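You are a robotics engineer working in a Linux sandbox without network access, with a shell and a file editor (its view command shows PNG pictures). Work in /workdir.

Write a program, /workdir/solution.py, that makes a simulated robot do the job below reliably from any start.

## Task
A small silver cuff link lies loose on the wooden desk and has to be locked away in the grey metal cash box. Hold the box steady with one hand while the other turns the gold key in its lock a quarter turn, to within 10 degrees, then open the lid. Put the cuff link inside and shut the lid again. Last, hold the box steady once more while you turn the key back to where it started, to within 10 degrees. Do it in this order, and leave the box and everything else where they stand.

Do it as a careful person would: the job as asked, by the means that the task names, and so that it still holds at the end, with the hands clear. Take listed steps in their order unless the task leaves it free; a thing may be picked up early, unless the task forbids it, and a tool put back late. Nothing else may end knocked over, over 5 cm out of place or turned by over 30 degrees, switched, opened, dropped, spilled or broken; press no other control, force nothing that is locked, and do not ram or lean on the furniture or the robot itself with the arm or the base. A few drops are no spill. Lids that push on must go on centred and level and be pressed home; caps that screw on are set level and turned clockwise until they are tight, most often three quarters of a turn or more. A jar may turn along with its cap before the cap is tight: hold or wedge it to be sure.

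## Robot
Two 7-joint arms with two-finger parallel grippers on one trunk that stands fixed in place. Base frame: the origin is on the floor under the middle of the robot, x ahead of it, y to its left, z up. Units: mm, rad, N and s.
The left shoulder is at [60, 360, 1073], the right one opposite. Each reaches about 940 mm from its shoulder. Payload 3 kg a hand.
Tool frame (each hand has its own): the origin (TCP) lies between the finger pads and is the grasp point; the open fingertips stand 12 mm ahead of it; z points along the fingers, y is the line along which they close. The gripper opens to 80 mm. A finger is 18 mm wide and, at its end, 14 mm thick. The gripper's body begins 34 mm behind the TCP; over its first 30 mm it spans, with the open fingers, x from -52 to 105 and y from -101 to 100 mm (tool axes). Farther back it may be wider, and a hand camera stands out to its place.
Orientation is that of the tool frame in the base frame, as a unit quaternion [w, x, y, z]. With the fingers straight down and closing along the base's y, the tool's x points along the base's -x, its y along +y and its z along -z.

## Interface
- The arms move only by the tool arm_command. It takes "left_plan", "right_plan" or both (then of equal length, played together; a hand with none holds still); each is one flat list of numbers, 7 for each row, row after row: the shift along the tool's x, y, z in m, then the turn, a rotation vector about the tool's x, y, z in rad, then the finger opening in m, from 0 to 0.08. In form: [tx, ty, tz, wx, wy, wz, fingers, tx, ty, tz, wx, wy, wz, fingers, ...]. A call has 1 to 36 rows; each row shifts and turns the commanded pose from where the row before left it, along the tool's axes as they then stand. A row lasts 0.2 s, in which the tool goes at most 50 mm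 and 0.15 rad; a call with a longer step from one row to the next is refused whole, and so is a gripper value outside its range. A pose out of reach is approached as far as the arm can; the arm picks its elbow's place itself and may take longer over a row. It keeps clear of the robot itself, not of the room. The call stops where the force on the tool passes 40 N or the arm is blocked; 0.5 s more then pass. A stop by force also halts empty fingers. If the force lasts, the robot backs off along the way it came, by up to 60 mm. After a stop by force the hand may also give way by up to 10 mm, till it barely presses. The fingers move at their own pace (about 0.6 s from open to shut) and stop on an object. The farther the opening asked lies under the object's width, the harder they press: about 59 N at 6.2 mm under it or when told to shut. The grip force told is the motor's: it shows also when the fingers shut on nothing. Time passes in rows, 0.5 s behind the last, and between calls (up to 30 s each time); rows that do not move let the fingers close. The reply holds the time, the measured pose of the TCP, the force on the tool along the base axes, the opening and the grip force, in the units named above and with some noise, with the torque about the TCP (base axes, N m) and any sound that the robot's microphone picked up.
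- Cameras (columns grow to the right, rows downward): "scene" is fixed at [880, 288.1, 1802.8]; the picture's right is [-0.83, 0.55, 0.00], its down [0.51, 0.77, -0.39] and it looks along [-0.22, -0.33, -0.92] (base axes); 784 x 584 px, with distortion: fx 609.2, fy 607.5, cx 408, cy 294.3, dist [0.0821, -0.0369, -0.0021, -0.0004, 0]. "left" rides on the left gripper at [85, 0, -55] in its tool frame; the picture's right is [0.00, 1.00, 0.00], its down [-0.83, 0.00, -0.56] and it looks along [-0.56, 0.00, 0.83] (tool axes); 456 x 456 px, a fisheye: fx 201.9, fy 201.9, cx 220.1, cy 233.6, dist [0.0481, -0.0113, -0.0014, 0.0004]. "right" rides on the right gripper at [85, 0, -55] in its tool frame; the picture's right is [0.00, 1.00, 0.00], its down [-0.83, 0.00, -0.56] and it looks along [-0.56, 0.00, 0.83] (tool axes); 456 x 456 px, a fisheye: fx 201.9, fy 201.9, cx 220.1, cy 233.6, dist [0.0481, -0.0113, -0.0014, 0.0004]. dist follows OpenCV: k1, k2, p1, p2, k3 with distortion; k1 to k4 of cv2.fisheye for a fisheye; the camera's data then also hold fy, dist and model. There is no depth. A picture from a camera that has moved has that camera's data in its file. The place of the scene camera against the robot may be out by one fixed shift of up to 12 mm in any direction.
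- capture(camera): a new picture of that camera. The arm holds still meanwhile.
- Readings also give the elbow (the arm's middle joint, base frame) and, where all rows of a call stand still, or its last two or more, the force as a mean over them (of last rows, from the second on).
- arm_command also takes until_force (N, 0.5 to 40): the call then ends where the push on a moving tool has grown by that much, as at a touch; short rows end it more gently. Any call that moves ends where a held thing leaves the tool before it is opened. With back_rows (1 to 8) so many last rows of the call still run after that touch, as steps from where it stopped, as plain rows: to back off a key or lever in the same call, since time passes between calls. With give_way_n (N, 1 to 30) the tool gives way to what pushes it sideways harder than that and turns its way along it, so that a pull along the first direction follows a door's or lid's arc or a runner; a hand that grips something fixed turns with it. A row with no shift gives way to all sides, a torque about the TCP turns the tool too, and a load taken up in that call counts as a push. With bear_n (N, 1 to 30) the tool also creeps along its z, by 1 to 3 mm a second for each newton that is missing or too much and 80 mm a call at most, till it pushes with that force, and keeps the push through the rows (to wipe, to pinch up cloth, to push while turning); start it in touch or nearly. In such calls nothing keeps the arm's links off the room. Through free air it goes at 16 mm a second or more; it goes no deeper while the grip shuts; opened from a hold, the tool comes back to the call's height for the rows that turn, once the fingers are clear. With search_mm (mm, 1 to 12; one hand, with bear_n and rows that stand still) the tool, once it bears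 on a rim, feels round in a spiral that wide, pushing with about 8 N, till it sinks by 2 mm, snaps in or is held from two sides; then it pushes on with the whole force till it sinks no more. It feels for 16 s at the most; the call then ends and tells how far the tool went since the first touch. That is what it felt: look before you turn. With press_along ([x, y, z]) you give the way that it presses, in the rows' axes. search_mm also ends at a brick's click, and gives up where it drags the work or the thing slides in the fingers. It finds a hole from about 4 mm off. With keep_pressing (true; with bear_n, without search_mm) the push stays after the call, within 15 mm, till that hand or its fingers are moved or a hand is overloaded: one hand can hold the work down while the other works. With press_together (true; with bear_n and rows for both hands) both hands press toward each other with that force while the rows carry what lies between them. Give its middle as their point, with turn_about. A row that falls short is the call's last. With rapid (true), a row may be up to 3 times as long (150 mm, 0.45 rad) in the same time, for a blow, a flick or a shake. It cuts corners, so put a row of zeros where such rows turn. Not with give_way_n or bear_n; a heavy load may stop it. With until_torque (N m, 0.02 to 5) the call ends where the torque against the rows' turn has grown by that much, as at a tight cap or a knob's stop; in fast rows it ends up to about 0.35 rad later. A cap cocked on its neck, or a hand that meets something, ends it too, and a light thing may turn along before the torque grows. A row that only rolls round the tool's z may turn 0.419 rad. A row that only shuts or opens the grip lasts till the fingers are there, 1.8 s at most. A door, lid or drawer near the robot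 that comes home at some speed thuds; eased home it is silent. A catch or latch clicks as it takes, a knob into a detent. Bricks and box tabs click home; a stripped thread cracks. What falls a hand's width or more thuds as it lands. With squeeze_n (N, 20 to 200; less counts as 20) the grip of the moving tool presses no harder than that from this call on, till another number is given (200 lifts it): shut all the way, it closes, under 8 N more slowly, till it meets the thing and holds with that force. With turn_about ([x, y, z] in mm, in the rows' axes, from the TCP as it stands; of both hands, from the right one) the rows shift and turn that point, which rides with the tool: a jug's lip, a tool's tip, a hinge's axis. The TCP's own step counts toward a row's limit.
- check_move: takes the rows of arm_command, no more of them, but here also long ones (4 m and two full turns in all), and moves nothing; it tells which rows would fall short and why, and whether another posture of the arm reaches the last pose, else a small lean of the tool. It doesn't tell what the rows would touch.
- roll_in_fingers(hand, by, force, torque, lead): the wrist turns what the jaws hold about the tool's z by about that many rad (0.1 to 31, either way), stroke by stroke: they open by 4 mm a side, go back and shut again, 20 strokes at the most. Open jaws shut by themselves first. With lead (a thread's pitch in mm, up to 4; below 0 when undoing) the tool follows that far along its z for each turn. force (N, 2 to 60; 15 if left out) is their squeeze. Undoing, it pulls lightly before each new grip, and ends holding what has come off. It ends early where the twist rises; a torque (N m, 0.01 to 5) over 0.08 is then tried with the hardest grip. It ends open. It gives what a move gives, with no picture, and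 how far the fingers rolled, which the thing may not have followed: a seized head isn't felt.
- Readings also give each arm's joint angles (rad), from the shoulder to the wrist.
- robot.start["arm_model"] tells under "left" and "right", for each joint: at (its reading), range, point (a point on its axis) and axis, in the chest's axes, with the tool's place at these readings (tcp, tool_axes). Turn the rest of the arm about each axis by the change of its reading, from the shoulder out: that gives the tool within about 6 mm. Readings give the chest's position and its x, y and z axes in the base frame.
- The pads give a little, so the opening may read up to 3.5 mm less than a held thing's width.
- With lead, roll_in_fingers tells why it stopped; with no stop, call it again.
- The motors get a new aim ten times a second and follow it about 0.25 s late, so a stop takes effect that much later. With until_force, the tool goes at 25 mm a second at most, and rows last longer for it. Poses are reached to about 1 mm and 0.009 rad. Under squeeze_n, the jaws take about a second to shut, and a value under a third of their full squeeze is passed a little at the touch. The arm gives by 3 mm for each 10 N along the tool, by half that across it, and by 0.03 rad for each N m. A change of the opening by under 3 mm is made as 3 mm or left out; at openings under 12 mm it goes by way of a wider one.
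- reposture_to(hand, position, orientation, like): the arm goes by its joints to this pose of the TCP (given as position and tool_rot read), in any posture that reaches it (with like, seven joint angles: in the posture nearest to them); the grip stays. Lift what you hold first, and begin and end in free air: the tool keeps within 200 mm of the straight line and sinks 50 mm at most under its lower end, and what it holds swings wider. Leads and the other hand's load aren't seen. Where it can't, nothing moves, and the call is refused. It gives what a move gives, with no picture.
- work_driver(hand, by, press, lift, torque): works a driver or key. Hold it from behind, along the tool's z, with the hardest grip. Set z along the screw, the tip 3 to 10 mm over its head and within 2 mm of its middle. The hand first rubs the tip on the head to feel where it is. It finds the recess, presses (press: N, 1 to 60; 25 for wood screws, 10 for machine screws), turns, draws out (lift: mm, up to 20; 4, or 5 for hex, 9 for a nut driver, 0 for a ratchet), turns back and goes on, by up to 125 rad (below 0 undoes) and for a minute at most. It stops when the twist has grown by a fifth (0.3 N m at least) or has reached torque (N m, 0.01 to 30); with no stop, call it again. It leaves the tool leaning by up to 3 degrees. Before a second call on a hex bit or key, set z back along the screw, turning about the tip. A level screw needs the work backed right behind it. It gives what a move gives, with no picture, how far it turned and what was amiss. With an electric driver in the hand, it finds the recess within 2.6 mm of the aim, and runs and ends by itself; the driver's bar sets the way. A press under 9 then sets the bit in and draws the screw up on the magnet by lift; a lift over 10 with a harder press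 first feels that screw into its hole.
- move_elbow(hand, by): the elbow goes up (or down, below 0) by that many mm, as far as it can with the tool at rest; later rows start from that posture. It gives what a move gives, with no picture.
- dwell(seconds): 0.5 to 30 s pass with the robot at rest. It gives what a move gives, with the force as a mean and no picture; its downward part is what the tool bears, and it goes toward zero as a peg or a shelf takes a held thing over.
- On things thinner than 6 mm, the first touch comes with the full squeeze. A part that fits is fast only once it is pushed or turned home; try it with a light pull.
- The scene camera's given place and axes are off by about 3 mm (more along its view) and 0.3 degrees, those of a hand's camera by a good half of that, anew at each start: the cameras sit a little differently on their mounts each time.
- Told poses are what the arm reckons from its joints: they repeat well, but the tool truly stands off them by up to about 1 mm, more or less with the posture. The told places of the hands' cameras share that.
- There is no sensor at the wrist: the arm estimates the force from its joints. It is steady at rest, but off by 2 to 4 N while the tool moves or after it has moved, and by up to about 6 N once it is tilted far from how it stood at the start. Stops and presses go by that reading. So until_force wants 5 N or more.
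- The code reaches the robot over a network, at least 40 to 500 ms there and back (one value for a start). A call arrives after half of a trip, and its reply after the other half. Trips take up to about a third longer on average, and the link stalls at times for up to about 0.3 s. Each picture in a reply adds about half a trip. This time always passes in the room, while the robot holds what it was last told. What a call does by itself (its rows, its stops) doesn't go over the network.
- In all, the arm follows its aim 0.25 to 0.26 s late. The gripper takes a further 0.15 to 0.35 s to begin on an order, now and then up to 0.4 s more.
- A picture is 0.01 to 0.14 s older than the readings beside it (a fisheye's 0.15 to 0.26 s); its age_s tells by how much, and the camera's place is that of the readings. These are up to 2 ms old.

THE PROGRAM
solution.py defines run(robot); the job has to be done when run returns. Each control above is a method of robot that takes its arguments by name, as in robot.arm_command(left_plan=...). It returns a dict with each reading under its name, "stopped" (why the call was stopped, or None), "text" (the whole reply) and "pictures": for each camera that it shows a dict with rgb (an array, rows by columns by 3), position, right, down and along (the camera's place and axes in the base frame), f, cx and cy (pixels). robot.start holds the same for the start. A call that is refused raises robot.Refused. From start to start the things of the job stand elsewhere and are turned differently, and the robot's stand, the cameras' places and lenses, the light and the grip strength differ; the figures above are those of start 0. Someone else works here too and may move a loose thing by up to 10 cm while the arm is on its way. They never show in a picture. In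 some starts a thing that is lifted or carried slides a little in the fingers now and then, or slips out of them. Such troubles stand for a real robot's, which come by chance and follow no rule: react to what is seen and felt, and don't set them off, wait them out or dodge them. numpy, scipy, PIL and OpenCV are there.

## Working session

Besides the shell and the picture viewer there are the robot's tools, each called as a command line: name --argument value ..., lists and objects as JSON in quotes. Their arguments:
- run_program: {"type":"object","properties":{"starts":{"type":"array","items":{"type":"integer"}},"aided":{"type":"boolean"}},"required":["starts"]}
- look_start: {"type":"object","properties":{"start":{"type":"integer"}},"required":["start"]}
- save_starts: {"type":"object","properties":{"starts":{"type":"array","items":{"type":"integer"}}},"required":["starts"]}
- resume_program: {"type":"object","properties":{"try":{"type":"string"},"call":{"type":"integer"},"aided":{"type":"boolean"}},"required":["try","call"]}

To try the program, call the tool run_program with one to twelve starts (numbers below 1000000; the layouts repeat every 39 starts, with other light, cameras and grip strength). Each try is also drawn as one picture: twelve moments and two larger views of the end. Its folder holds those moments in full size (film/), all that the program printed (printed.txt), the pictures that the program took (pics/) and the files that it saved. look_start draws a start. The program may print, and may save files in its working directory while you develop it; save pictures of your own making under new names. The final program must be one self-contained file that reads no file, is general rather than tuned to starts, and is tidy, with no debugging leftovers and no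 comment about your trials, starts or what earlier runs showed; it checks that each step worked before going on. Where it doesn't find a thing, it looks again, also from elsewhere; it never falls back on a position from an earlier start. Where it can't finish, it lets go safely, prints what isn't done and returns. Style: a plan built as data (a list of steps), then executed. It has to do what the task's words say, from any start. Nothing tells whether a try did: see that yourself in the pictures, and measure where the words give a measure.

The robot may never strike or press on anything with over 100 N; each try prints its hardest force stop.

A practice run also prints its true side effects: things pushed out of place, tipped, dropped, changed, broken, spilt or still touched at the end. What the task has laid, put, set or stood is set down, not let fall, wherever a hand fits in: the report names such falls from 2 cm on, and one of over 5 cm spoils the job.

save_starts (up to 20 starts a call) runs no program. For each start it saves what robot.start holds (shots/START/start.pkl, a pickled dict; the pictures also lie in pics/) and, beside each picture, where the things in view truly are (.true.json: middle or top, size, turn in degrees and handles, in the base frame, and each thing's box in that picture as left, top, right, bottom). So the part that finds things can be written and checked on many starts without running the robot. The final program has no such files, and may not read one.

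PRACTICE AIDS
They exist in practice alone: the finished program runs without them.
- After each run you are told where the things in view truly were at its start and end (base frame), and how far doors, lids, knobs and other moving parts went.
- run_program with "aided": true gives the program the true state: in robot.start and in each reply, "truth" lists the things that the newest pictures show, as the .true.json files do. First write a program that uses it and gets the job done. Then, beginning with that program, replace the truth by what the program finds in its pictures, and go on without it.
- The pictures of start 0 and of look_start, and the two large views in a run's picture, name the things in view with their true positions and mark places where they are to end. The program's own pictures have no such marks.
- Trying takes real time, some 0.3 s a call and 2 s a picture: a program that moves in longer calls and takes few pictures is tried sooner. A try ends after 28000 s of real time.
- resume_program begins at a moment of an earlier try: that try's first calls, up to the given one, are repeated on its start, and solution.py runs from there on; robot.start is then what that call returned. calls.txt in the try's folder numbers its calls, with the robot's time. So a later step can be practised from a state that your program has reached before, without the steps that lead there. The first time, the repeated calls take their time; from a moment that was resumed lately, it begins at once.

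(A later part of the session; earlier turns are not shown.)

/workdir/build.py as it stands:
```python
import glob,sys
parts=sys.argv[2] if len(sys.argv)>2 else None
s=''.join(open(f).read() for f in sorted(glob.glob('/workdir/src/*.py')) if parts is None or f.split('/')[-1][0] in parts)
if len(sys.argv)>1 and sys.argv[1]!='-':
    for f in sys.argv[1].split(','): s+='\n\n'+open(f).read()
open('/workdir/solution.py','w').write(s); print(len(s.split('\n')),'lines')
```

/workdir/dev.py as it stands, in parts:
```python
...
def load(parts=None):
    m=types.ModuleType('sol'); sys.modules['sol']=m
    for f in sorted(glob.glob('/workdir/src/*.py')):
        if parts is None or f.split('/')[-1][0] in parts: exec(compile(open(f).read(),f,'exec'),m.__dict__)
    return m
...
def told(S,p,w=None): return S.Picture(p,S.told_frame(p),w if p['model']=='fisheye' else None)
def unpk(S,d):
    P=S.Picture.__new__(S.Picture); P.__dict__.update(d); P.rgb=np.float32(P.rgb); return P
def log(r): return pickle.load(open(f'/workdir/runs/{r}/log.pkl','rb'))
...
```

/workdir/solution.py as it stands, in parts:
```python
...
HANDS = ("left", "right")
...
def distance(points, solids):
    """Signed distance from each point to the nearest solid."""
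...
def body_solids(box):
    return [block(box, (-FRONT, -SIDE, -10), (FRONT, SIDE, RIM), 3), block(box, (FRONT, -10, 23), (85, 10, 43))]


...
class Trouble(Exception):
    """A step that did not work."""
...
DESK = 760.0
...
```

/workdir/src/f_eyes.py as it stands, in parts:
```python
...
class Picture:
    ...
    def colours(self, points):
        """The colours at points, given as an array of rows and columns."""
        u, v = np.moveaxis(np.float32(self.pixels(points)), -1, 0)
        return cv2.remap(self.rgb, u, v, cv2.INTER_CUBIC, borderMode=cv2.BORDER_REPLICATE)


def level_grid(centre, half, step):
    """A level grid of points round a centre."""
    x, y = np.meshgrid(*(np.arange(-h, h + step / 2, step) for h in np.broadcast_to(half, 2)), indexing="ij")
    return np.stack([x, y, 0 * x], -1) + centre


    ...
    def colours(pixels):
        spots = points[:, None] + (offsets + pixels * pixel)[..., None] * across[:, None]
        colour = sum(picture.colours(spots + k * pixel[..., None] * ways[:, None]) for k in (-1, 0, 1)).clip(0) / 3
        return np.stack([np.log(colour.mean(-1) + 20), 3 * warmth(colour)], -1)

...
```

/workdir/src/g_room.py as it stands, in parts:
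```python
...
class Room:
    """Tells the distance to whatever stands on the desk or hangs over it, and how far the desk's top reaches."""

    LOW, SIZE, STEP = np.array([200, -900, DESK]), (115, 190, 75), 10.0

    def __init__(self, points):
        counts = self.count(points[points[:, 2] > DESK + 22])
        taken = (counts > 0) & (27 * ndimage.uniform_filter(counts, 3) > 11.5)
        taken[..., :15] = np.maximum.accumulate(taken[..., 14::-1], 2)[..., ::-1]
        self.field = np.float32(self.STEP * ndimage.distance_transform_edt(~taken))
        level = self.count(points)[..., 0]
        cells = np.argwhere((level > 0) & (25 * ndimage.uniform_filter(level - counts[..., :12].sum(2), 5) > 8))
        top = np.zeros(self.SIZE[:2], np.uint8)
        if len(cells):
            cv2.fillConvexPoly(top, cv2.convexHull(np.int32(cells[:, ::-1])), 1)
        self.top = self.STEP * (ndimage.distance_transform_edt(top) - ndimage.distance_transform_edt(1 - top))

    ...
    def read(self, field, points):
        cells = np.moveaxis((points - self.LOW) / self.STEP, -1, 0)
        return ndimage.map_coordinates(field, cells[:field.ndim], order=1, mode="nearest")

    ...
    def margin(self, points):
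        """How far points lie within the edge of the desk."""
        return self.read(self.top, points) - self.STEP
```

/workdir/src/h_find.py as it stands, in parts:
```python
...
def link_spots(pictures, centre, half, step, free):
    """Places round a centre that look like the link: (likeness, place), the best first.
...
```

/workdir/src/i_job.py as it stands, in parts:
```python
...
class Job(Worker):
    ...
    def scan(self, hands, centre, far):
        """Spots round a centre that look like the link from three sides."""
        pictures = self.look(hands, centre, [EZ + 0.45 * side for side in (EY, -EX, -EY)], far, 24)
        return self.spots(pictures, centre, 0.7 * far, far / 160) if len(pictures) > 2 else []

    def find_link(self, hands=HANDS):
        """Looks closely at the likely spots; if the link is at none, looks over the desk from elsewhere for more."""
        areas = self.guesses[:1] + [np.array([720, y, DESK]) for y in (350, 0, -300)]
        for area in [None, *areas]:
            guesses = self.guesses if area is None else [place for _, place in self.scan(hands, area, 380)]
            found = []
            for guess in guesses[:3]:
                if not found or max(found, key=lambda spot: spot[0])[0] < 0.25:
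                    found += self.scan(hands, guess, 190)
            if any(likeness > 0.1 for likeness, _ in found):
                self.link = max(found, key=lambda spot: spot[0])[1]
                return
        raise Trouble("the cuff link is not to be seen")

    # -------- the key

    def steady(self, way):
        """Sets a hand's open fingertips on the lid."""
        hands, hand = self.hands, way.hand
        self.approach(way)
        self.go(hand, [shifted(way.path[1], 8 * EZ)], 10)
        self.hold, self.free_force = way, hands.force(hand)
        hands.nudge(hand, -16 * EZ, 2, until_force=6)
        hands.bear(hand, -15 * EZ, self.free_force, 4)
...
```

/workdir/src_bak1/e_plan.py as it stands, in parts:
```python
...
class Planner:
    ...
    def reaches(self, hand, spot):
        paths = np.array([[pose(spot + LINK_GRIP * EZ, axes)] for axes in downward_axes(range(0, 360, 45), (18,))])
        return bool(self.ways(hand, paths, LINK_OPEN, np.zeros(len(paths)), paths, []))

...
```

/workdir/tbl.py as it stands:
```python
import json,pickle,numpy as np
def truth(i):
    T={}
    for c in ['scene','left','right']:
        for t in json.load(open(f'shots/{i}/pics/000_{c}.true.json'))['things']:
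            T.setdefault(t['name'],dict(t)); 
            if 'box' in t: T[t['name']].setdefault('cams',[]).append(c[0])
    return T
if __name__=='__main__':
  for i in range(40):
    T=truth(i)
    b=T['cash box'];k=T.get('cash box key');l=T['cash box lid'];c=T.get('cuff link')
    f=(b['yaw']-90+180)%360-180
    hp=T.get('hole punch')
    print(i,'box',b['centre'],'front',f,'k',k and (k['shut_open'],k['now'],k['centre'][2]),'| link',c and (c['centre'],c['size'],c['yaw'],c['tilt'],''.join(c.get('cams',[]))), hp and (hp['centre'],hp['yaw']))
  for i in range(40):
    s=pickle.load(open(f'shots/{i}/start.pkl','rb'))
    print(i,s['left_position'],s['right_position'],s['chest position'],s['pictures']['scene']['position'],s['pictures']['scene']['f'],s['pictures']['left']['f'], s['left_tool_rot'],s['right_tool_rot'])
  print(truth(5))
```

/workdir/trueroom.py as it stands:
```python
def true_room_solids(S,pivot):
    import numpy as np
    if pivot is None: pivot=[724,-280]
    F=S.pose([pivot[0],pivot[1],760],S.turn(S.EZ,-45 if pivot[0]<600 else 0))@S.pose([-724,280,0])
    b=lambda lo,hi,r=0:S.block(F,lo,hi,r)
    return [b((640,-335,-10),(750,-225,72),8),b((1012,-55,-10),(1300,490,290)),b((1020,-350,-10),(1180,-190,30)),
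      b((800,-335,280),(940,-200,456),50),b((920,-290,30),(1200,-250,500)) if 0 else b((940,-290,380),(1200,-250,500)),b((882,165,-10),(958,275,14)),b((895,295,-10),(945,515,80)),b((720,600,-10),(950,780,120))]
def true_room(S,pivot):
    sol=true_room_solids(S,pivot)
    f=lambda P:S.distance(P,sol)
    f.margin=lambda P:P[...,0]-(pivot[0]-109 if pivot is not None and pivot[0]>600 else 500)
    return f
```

View /workdir/v/s485906.png

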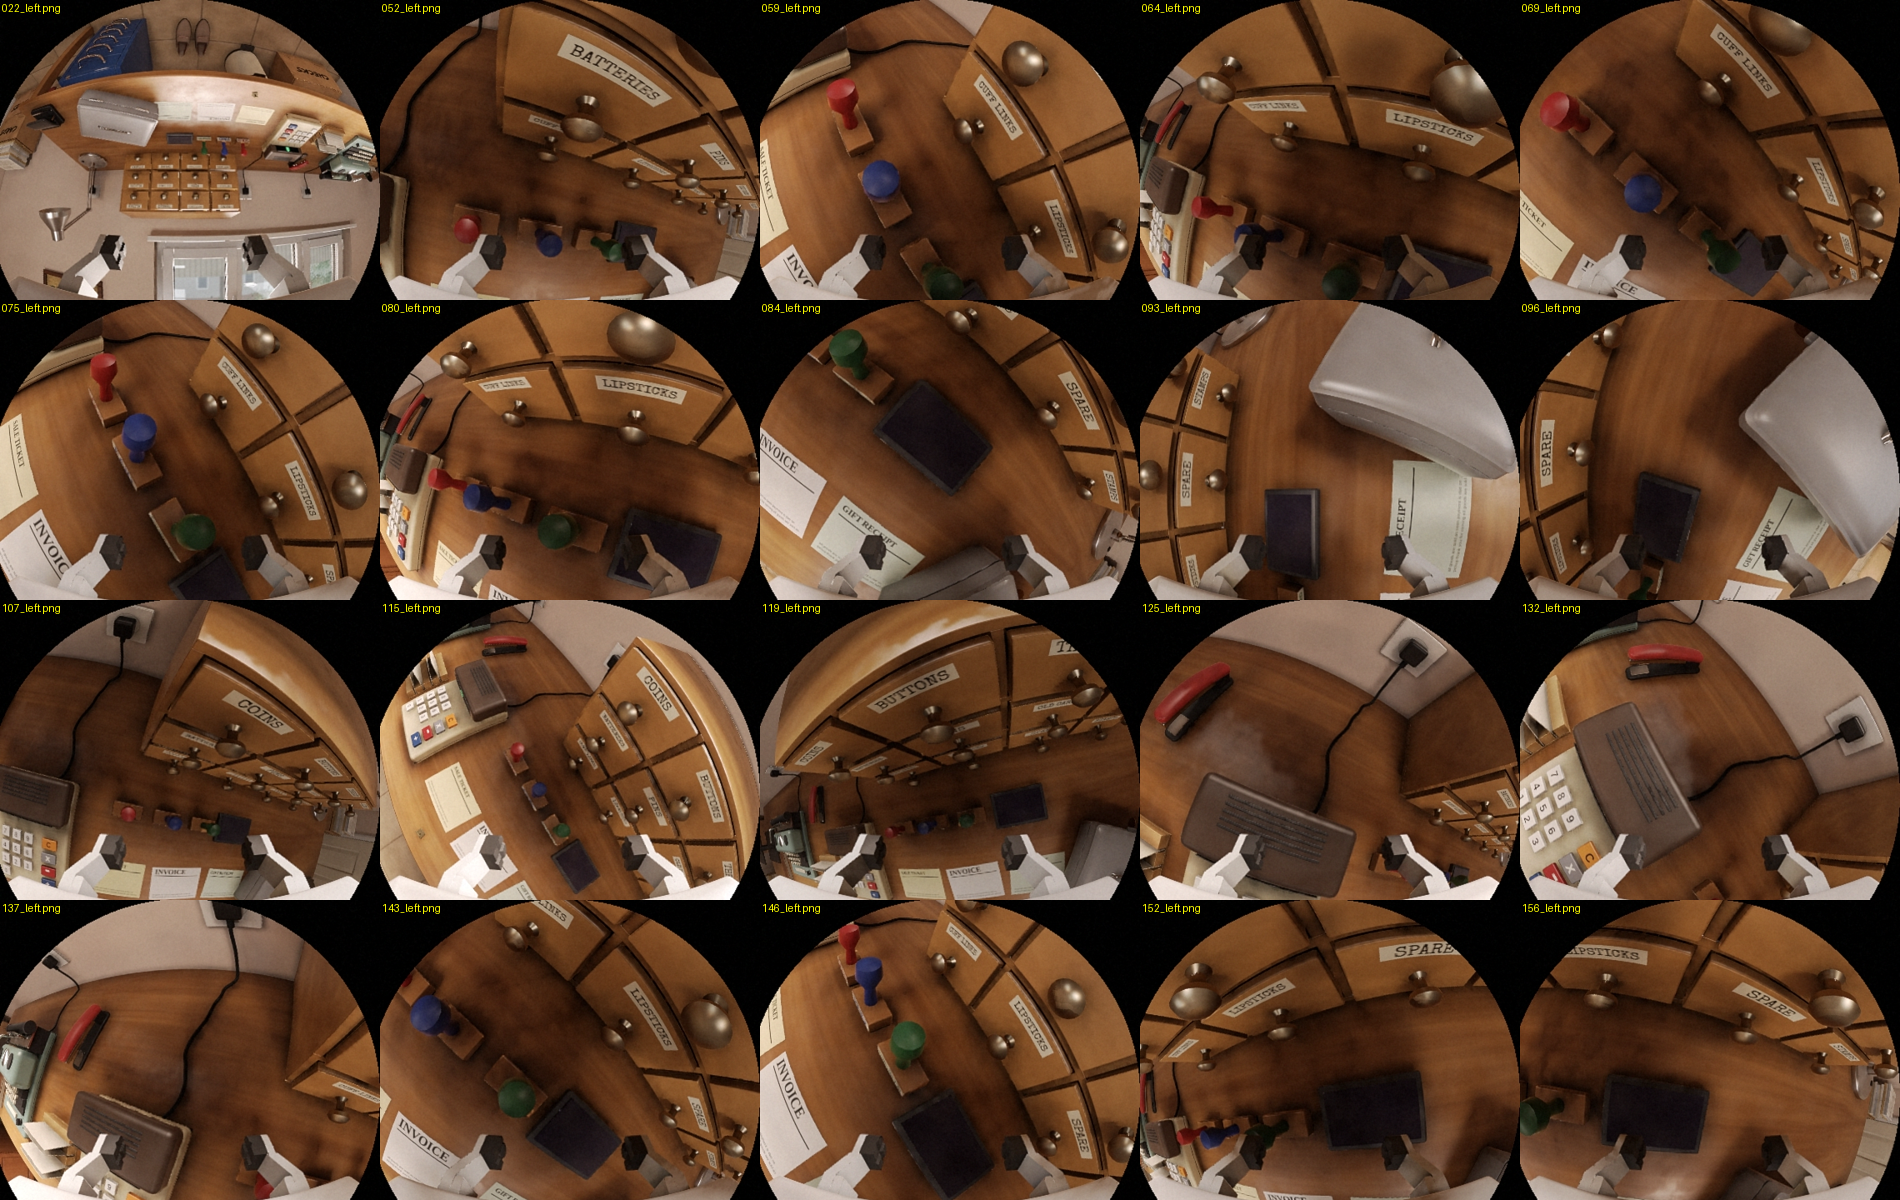

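```bash
cd /workdir; sed -n '/^def link_map/,/^def link_spots/p' src/h_find.py; cat > t_l3.py <<'E'
from dev import *
import json,cv2
from PIL import Image
S=load()
def pic(f,w=80):
    d=json.load(open(f[:-4]+'.json')); d['rgb']=np.array(Image.open(f).convert('RGB')); return told(S,d,w)
if __name__=='__main__':
    r='runs/043_start485906/pics/'
    P=[pic(r+n+'_left.png') for n in ('008','012','015','019','022')]
    c=np.array([659,454,760.])
    sp=S.link_spots(P,S.AHEAD,(300,650),2.5,lambda g:np.ones(g.shape[:-1]))
    print([(round(float(a),3),b[:2].round().tolist()) for a,b in sp])
    sp=S.link_spots(P,c,30,2.5,lambda g:np.ones(g.shape[:-1]))
    print([(round(float(a),3),b[:2].round().tolist()) for a,b in sp])
    g=S.level_grid(c+6*S.EZ,60,0.5)
    Q=P+[pic(r+'115_left.png'),pic(r+'041_scene.png')]
    cv2.imwrite('v/l3.png',np.hstack([p.colours(g).clip(0,255) for p in Q])[...,::-1])
    for p in Q:
        col=p.colours(g); print(col[110:130,110:130].mean((0,1)).round(),np.median(col,(0,1)).round())
E
python3 t_l3.py
```

```text
def link_map(picture, grid, step):
    """How much each point of a grid looks like the link: a small drab patch, alone on lighter or redder ground."""
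    colours = cv2.GaussianBlur(np.log(picture.colours(grid).clip(0) + 15), (0, 0), 1.8 / step)

    def circle(radius, count):
        shifts = np.int32(np.round(key_way(np.arange(count) * 360 / count)[:, 1:] * radius / step))
        return np.array([np.roll(colours, shift, (0, 1)) for shift in shifts])

    inner, outer, tone = circle(4.5, 6), circle(17, 20), np.float32([2, -1, 0])
    middle, ground = inner.mean(0), np.median(outer, 0)
    contrast = ground @ tone - np.sort(inner @ tone, 0)[-2]
    alone = np.sort(np.linalg.norm(outer - middle, axis=-1), 0)[1]
    alone /= 0.6 * np.linalg.norm(ground - middle, axis=-1) + 0.03
    rough = np.median(np.linalg.norm(outer - ground, axis=-1), 0)
    red, green, blue = np.moveaxis(middle, -1, 0)
    drab = ((0.5 - (red - green)) / 0.15).clip(0, 1) * ((green - blue - 0.05) / 0.15).clip(0, 1) * (red > green - 0.1)
    return (contrast / 0.4).clip(0, 1) * alone.clip(0, 1) * drab / (1 + (rough / 0.15) ** 2)


def link_spots(pictures, centre, half, step, free):
[(0.394, [657.0, 451.0]), (0.138, [949.0, 320.0]), (0.1, [956.0, 170.0]), (0.099, [880.0, 170.0]), (0.094, [955.0, 265.0])]
[(0.38, [657.0, 450.0])]
[132. 104.  76.] [218. 191. 173.]
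[138. 111.  77.] [211. 180. 155.]
[139. 113.  81.] [202. 169. 138.]
[145. 115.  81.] [226. 193. 166.]
[142. 115.  84.] [217. 186. 163.]
[154. 120.  76.] [194. 144.  88.]
[143. 117.  79.] [179. 138.  85.][ WARN:0@2.667] global loadsave.cpp:1063 imwrite_ Unsupported depth image for selected encoder is fallbacked to CV_8U.
```

View /workdir/v/l3.png

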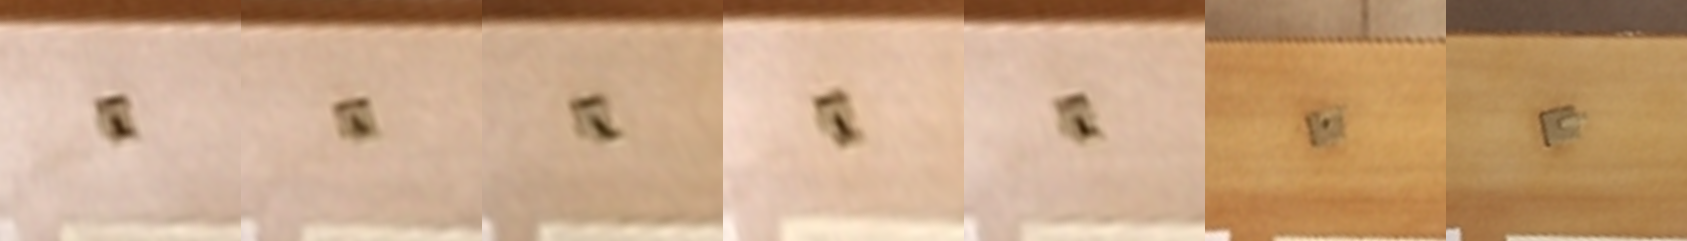

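```bash
cd /workdir; echo "PLAN=PLAN[:1]" > p_s.py; python3 build.py log.py,p_s.py
```

```text
1866 lines
```

run_program --starts '[485906]' --aided true

```text
start 485906: the program ran to its end; ended at 60 s after 39 calls; force stops 0; side effects: none; picture: runs/044_start485906/film.png
truly, at the start (base frame, mm): cash box middle [741.0, 14.0, 787.0], turned 65.0 degrees; cash box key middle [829.0, -27.0, 793.0], turned to 0.0 degrees (shut 0.0, open 90.0); cash box lid middle [743.0, 13.0, 837.0], turned to -0.0 degrees (shut 0.0, open 105.0); cuff link middle [659.0, 454.0, 768.0], turned 103.0 degrees; hole punch lever middle [685.0, -280.0, 818.0], turned to -0.0 degrees (shut 0.0, open 16.0); hole punch middle [695.0, -280.0, 779.0], turned -90.0 degrees
truly, at the end (base frame, mm): cash box middle [741.0, 14.0, 787.0], turned 65.0 degrees; cash box key middle [829.0, -27.0, 793.0], turned to 0.0 degrees (shut 0.0, open 90.0); cash box lid middle [743.0, 13.0, 837.0], turned to -0.0 degrees (shut 0.0, open 105.0); cuff link middle [659.0, 454.0, 768.0], turned 103.0 degrees; hole punch lever middle [685.0, -280.0, 818.0], turned to -0.0 degrees (shut 0.0, open 16.0)
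truly, parts that move: cash box key turns from 0 (shut) to 90 (open) degrees: 0 at the start, 0 to 0 on the way, 0 at the end; cash box lid turns from 0 (shut) to 105 (open) degrees: -0 at the start, -0 to -0 on the way, -0 at the end; hole punch lever turns from 0 (shut) to 16 (open) degrees: -0 at the start, -0 to -0 on the way, -0 at the end
L5 15@295,-131 11|L5 13@312,-87 9|The cuff link is locked away.
```

```bash
cd /workdir; python3 build.py -; cat > t_l4.py <<'E'
from dev import *
import cv2
S=load()
L=log('044_start485906'); p=L['points'].astype(float); R=S.Room(p); c=np.array([659,454,766.])
print('room',R(c[None]),'margin',R.margin(c[None]))
near=p[np.linalg.norm(p[:,:2]-c[:2],axis=1)<30]; print(len(near)); print(near[near[:,2]>782].round().tolist()[:60])
E
python3 t_l4.py
```

```text
1778 lines
room [2.7656856] margin [59.]
50
[[660.0, 437.0, 792.0], [660.0, 440.0, 791.0], [661.0, 443.0, 790.0], [662.0, 446.0, 789.0], [663.0, 449.0, 788.0], [663.0, 452.0, 788.0], [664.0, 455.0, 787.0], [662.0, 440.0, 793.0], [661.0, 443.0, 793.0], [662.0, 446.0, 792.0], [663.0, 449.0, 791.0], [664.0, 452.0, 791.0], [665.0, 455.0, 789.0], [666.0, 458.0, 788.0]]
```

```bash
cd /workdir
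cat > t_l5.py <<'E'
from dev import *
from scipy import ndimage
import os
S=load()
runs=[r.split('/')[-2] for r in sorted(glob.glob('runs/0[34]*/log.pkl'))]
tops=[]
for r in runs:
    try: L=log(r); p=L['points'].astype(float)
    except Exception as e: continue
    R=S.Room(p); taken=R.field==0
    lab,n=ndimage.label(taken,np.ones((3,3,3))); T={}
    for e in L['trace'][:45]:
        for t in e.get('truth',[]): T.setdefault(t['name'],t)
    c=T.get('cuff link',{}).get('centre'); out=[]
    for k,sl in enumerate(ndimage.find_objects(lab),1):
        size=[s.stop-s.start for s in sl]
        if max(size[:2])<=4 and sl[2].stop<=5:
            at=R.LOW[:2]+10*np.array([(s.start+s.stop-1)/2 for s in sl[:2]])
            if 500<at[0]<900 and -400<at[1]<600: out.append((at.round().astype(int).tolist(),size,'LINK' if c and np.linalg.norm(at-c[:2])<30 else ''))
    hi=p[np.linalg.norm(p[:,:2]-c[:2],axis=1)<25] if c else p[:0]; hi=hi[hi[:,2]<860]
    print(r,'room@link %.0f'%R(np.array([c],float))[0] if c else '', 'top %.0f'%(hi[:,2].max()-760) if len(hi) else '',out)
E
timeout 500 python3 t_l5.py
```

```text
031_start13 room@link 137 top 16 [([705, 585], [2, 2, 5], ''), ([880, 145], [3, 2, 4], '')]
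031_start25 room@link 259 top 12 []
031_start32 room@link 145 top 21 [([550, 230], [1, 3, 4], ''), ([745, 220], [2, 3, 4], ''), ([755, 550], [2, 3, 4], ''), ([815, 545], [4, 2, 4], ''), ([895, 205], [2, 4, 4], '')]
031_start4 room@link 273 top 18 []
031_start8 room@link 260 top 21 []
032_start16 room@link 268 top 23 []
032_start19 room@link 63 top 20 [([700, 445], [1, 2, 4], '')]
032_start2 room@link 227 top 20 [([860, 190], [1, 1, 4], '')]
032_start3 room@link 326 top 13 []
032_start33 room@link 177 top 28 []
032_start37 room@link 242 top 18 []
033_start12 room@link 319 top 26 []
033_start18 room@link 301 top 33 [([835, 555], [2, 2, 4], '')]
033_start3 room@link 331 top 18 []
033_start31 room@link 121 top 14 []
033_start6 room@link 97 top 18 [([600, 260], [1, 3, 4], ''), ([600, 330], [1, 1, 3], ''), ([790, 595], [1, 2, 4], '')]
033_start9 room@link 209 top 12 []
034_start12 room@link 320 top 30 []
034_start14 room@link 251 top 18 [([815, 540], [2, 1, 5], '')]
034_start22 room@link 254 top 6 []
034_start27 room@link 319 top 24 []
034_start34 room@link 149 top 40 []
034_start9 room@link 200 top 17 []
035_start55 room@link 279 top 27 [([875, 585], [2, 2, 4], '')]
035_start59 room@link 270 top 20 []
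035_start63 room@link 148 top 12 []
035_start65 room@link 328 top 18 []
035_start69 room@link 249 top 16 []
035_start74 room@link 280 top 12 []
036_start53 room@link 251 top 11 []
036_start60 room@link 148 top 8 []
036_start62 room@link 210 top 13 []
036_start69 room@link 249 top 13 [([820, 590], [1, 1, 4], '')]
036_start75 room@link 253 top 26 [([750, 440], [1, 1, 4], '')]
036_start77 room@link 171 top 28 [([605, 270], [2, 3, 4], '')]
037_start39 room@link 216 top 16 []
037_start40 room@link 130 top 15 []
037_start44 room@link 160 top 24 []
037_start46 room@link 151 top 18 [([895, 480], [2, 1, 5], '')]
037_start50 room@link 166 top 13 []
037_start54 room@link 234 top 19 []
037_start56 room@link 304 top 22 []
037_start67 room@link 111 top 16 []
037_start68 room@link 247 top 16 []
039_start157040 room@link 328 top 25 []
039_start234473 room@link 145 top 30 [([855, 540], [2, 3, 4], '')]
039_start44 room@link 124 top 24 [([765, 535], [2, 2, 4], '')]
040_start234473 room@link 143 top 35 []
040_start44 room@link 147 top 24 [([840, 550], [3, 3, 4], '')]
041_start10 room@link 91 top 14 [([555, 200], [2, 3, 4], ''), ([775, 525], [2, 2, 5], ''), ([895, 225], [2, 2, 4], '')]
042_start10 room@link 286 top 19 []
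042_start49 room@link 249 top 9 [([810, 210], [1, 3, 5], '')]
042_start66 room@link 306 top 18 []
044_start485906 room@link 3 top 33 [([660, 445], [1, 2, 4], 'LINK'), ([790, 455], [1, 2, 4], '')]
```

```bash
cd /workdir; cat runs/0[34]*/printed.txt | tr '|' '\n' | grep -a '^L3' | python3 -c "
import sys,re
T=[];F=[]
for l in sys.stdin:
    m=re.match(r'L3 (\d+)@(-?\d+),(-?\d+)',l)
    if m:
        s,x,y=map(int,m.groups()); (T if abs(x)+abs(y)<15 else F).append(s)
print('true',sorted(T)); print('false',sorted(F))"; cat runs/0[34]*/printed.txt | tr '|' '\n' | grep -a '^L1' | python3 -c "
import sys,re
T=[];F=[]
for l in sys.stdin:
    m=re.match(r'L1 (\d+)@(-?\d+),(-?\d+)',l)
    if m:
        s,x,y=map(int,m.groups()); (T if abs(x)+abs(y)<15 else F).append(s)
print('true',sorted(T)); print('false',sorted(F))"; cat runs/0[34]*/printed.txt | tr '|' '\n' | grep -a '^L5' | python3 -c "
import sys,re
T=[];F=[]
for l in sys.stdin:
    m=re.match(r'L5 (\d+)@(-?\d+),(-?\d+)',l)
    if m:
        s,x,y=map(int,m.groups()); (T if abs(x)+abs(y)<15 else F).append(s)
print('true',sorted(T)); print('false',sorted(F))"
```

```text
true [16, 17, 20, 21, 24, 25, 26, 26, 26, 28, 29, 30, 30, 30, 31, 32, 32, 34, 34, 34, 35, 36, 36, 36, 36, 37, 37, 37, 38, 39, 39, 40, 41, 41, 43, 44, 44, 44, 45, 45, 46, 46, 47, 47, 48, 48, 49, 50, 52, 54, 54, 55, 55, 55, 55, 56, 56, 56, 57, 57, 58, 58, 59, 59, 60, 60, 61, 64, 64]
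false [2, 2, 3, 4, 4, 4, 5, 5, 5, 10]
true [13, 13, 13, 22, 24, 24, 25, 26, 26, 28, 30, 30, 31, 33, 34, 35, 35, 35, 36, 36, 36, 36, 37, 37, 37, 37, 41, 41, 43, 44, 44, 44, 44, 45, 45, 45, 45, 46, 48, 48, 50, 52, 54, 54, 55, 56, 58, 59, 59, 62, 67]
false [5, 5, 6, 10, 18]
true [15, 16, 18, 25, 26, 27, 27, 27, 30, 30, 30, 31, 31, 32, 33, 36, 38, 39, 39, 40, 40, 40, 42, 42, 43, 43, 43, 44, 44, 44, 45, 45, 45, 45, 46, 46, 47, 47, 48, 48, 49, 49, 50, 52, 53, 53, 54, 55, 55, 56, 58, 58, 59, 60, 60, 61, 61, 64, 67]
false [9, 9, 10, 10, 10, 10, 11, 11, 12, 12, 12, 12, 13, 13, 13, 13, 14, 14, 14, 15, 15, 15, 15, 16, 19, 21, 21, 23, 23, 23, 24, 27, 28, 29, 30, 30, 32, 34, 35, 35, 35, 42, 43, 44, 45, 46, 47, 58]
```

```bash
cd /workdir; cp -r src src_bak9; python3 - <<'E'
p='src/g_room.py'; s=open(p).read()
s=s.replace('''    """Tells the distance to whatever stands on the desk or hangs over it, and how far the desk's top reaches."""
''','''    """Tells the distance to whatever stands on the desk or hangs over it, and how far the desk's top reaches.

    Low specks of the cuff link's size do not count, since one of them may be the link.
    """
''')
s=s.replace('''        self.field = np.float32(''','''        for x, y, z in ndimage.find_objects(ndimage.label(taken, np.ones((3, 3, 3)))[0]):
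            if max(x.stop - x.start, y.stop - y.start) <= 3 and z.stop <= 5:
                taken[x, y, z] = False
        self.field = np.float32(''')
open(p,'w').write(s)
p='src/i_job.py'; s=open(p).read()
old=s[s.index('    def find_link'):s.index('    # -------- the key\n')]
new='''    def find_link(self, hands=HANDS):
        """Looks closely at the likely spots; if the link is at none, looks over the desk from elsewhere for more.

        A faint likeness is accepted only when the whole desk has shown nothing better.
        """
        areas = self.guesses[:1] + [np.array([720, y, DESK]) for y in (350, 0, -300)]
        best = (0.1, None)
        for area in [None, *areas]:
            guesses = self.guesses if area is None else [place for _, place in self.scan(hands, area, 380)]
            for guess in guesses[:3]:
                if best[0] < 0.25:
                    best = max([best, *self.scan(hands, guess, 190)], key=lambda spot: spot[0])
            if best[0] > 0.18:
                break
        self.link = best[1]
        if self.link is None:
            raise Trouble("the cuff link is not to be seen")

'''
s=s.replace(old,new); open(p,'w').write(s)
E
cat > t_l6.py <<'E'
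from dev import *
from t_l3 import pic
S=load()
L=log('044_start485906'); R=S.Room(L['points'].astype(float)); c=np.array([659,454,766.]); print('room',R(c[None]))
box=L['job']['box']
bare=lambda p:(S.distance(p,S.body_solids(box))>6)&(R(p)>12)&(R.margin(p)>-60)
for e in L['links']:
    print([(round(float(a),2),b[:2].round().tolist()) for a,b in S.link_spots([unpk(S,d) for d in e['pics']],e['centre'],e['half'],e['step'],bare)])
r='runs/043_start485906/pics/'
for tri in (('052','059','064'),('069','075','080'),('084','093','096'),('125','132','137'),('143','146','152'),('146','152','156')):
    P=[pic(r+n+'_left.png') for n in tri]; ax=P[0].frame; c=ax[:3,3]+ax[:3,2]*(760-ax[2,3])/ax[2,2]
    print(tri,[(round(float(a),2),b[:2].round().tolist()) for a,b in S.link_spots(P,c,200,190/160,bare)][:2])
E
python3 t_l6.py; python3 build.py -; awk 'length>120' solution.py | wc -l; python3 -c "
import random;print(random.SystemRandom().sample(range(1000,1000000),10))"
```

```text
room [149.6806]
[(0.39, [655.0, 452.0]), (0.15, [954.0, 323.0]), (0.11, [880.0, 171.0]), (0.11, [952.0, 171.0]), (0.08, [1004.0, -227.0])]
[(0.13, [971.0, 367.0]), (0.09, [951.0, 347.0]), (0.07, [956.0, 271.0]), (0.06, [896.0, 334.0]), (0.06, [1001.0, -280.0])]
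('052', '059', '064') []
('069', '075', '080') [(0.03, [889.0, 274.0])]
('084', '093', '096') [(0.03, [885.0, 266.0]), (0.03, [887.0, 167.0])]
('125', '132', '137') [(0.12, [1115.0, 628.0]), (0.11, [1084.0, 637.0])]
('143', '146', '152') [(0.03, [954.0, 269.0])]
('146', '152', '156') [(0.03, [955.0, 267.0])]
1788 lines
0
[738700, 542980, 825646, 687938, 635085, 613823, 170307, 665052, 482263, 894887]
```

```bash
cd /workdir; cp solution.py solution_045.py
grep -c "pickle\|LOG" solution.py
```

```text
0
```

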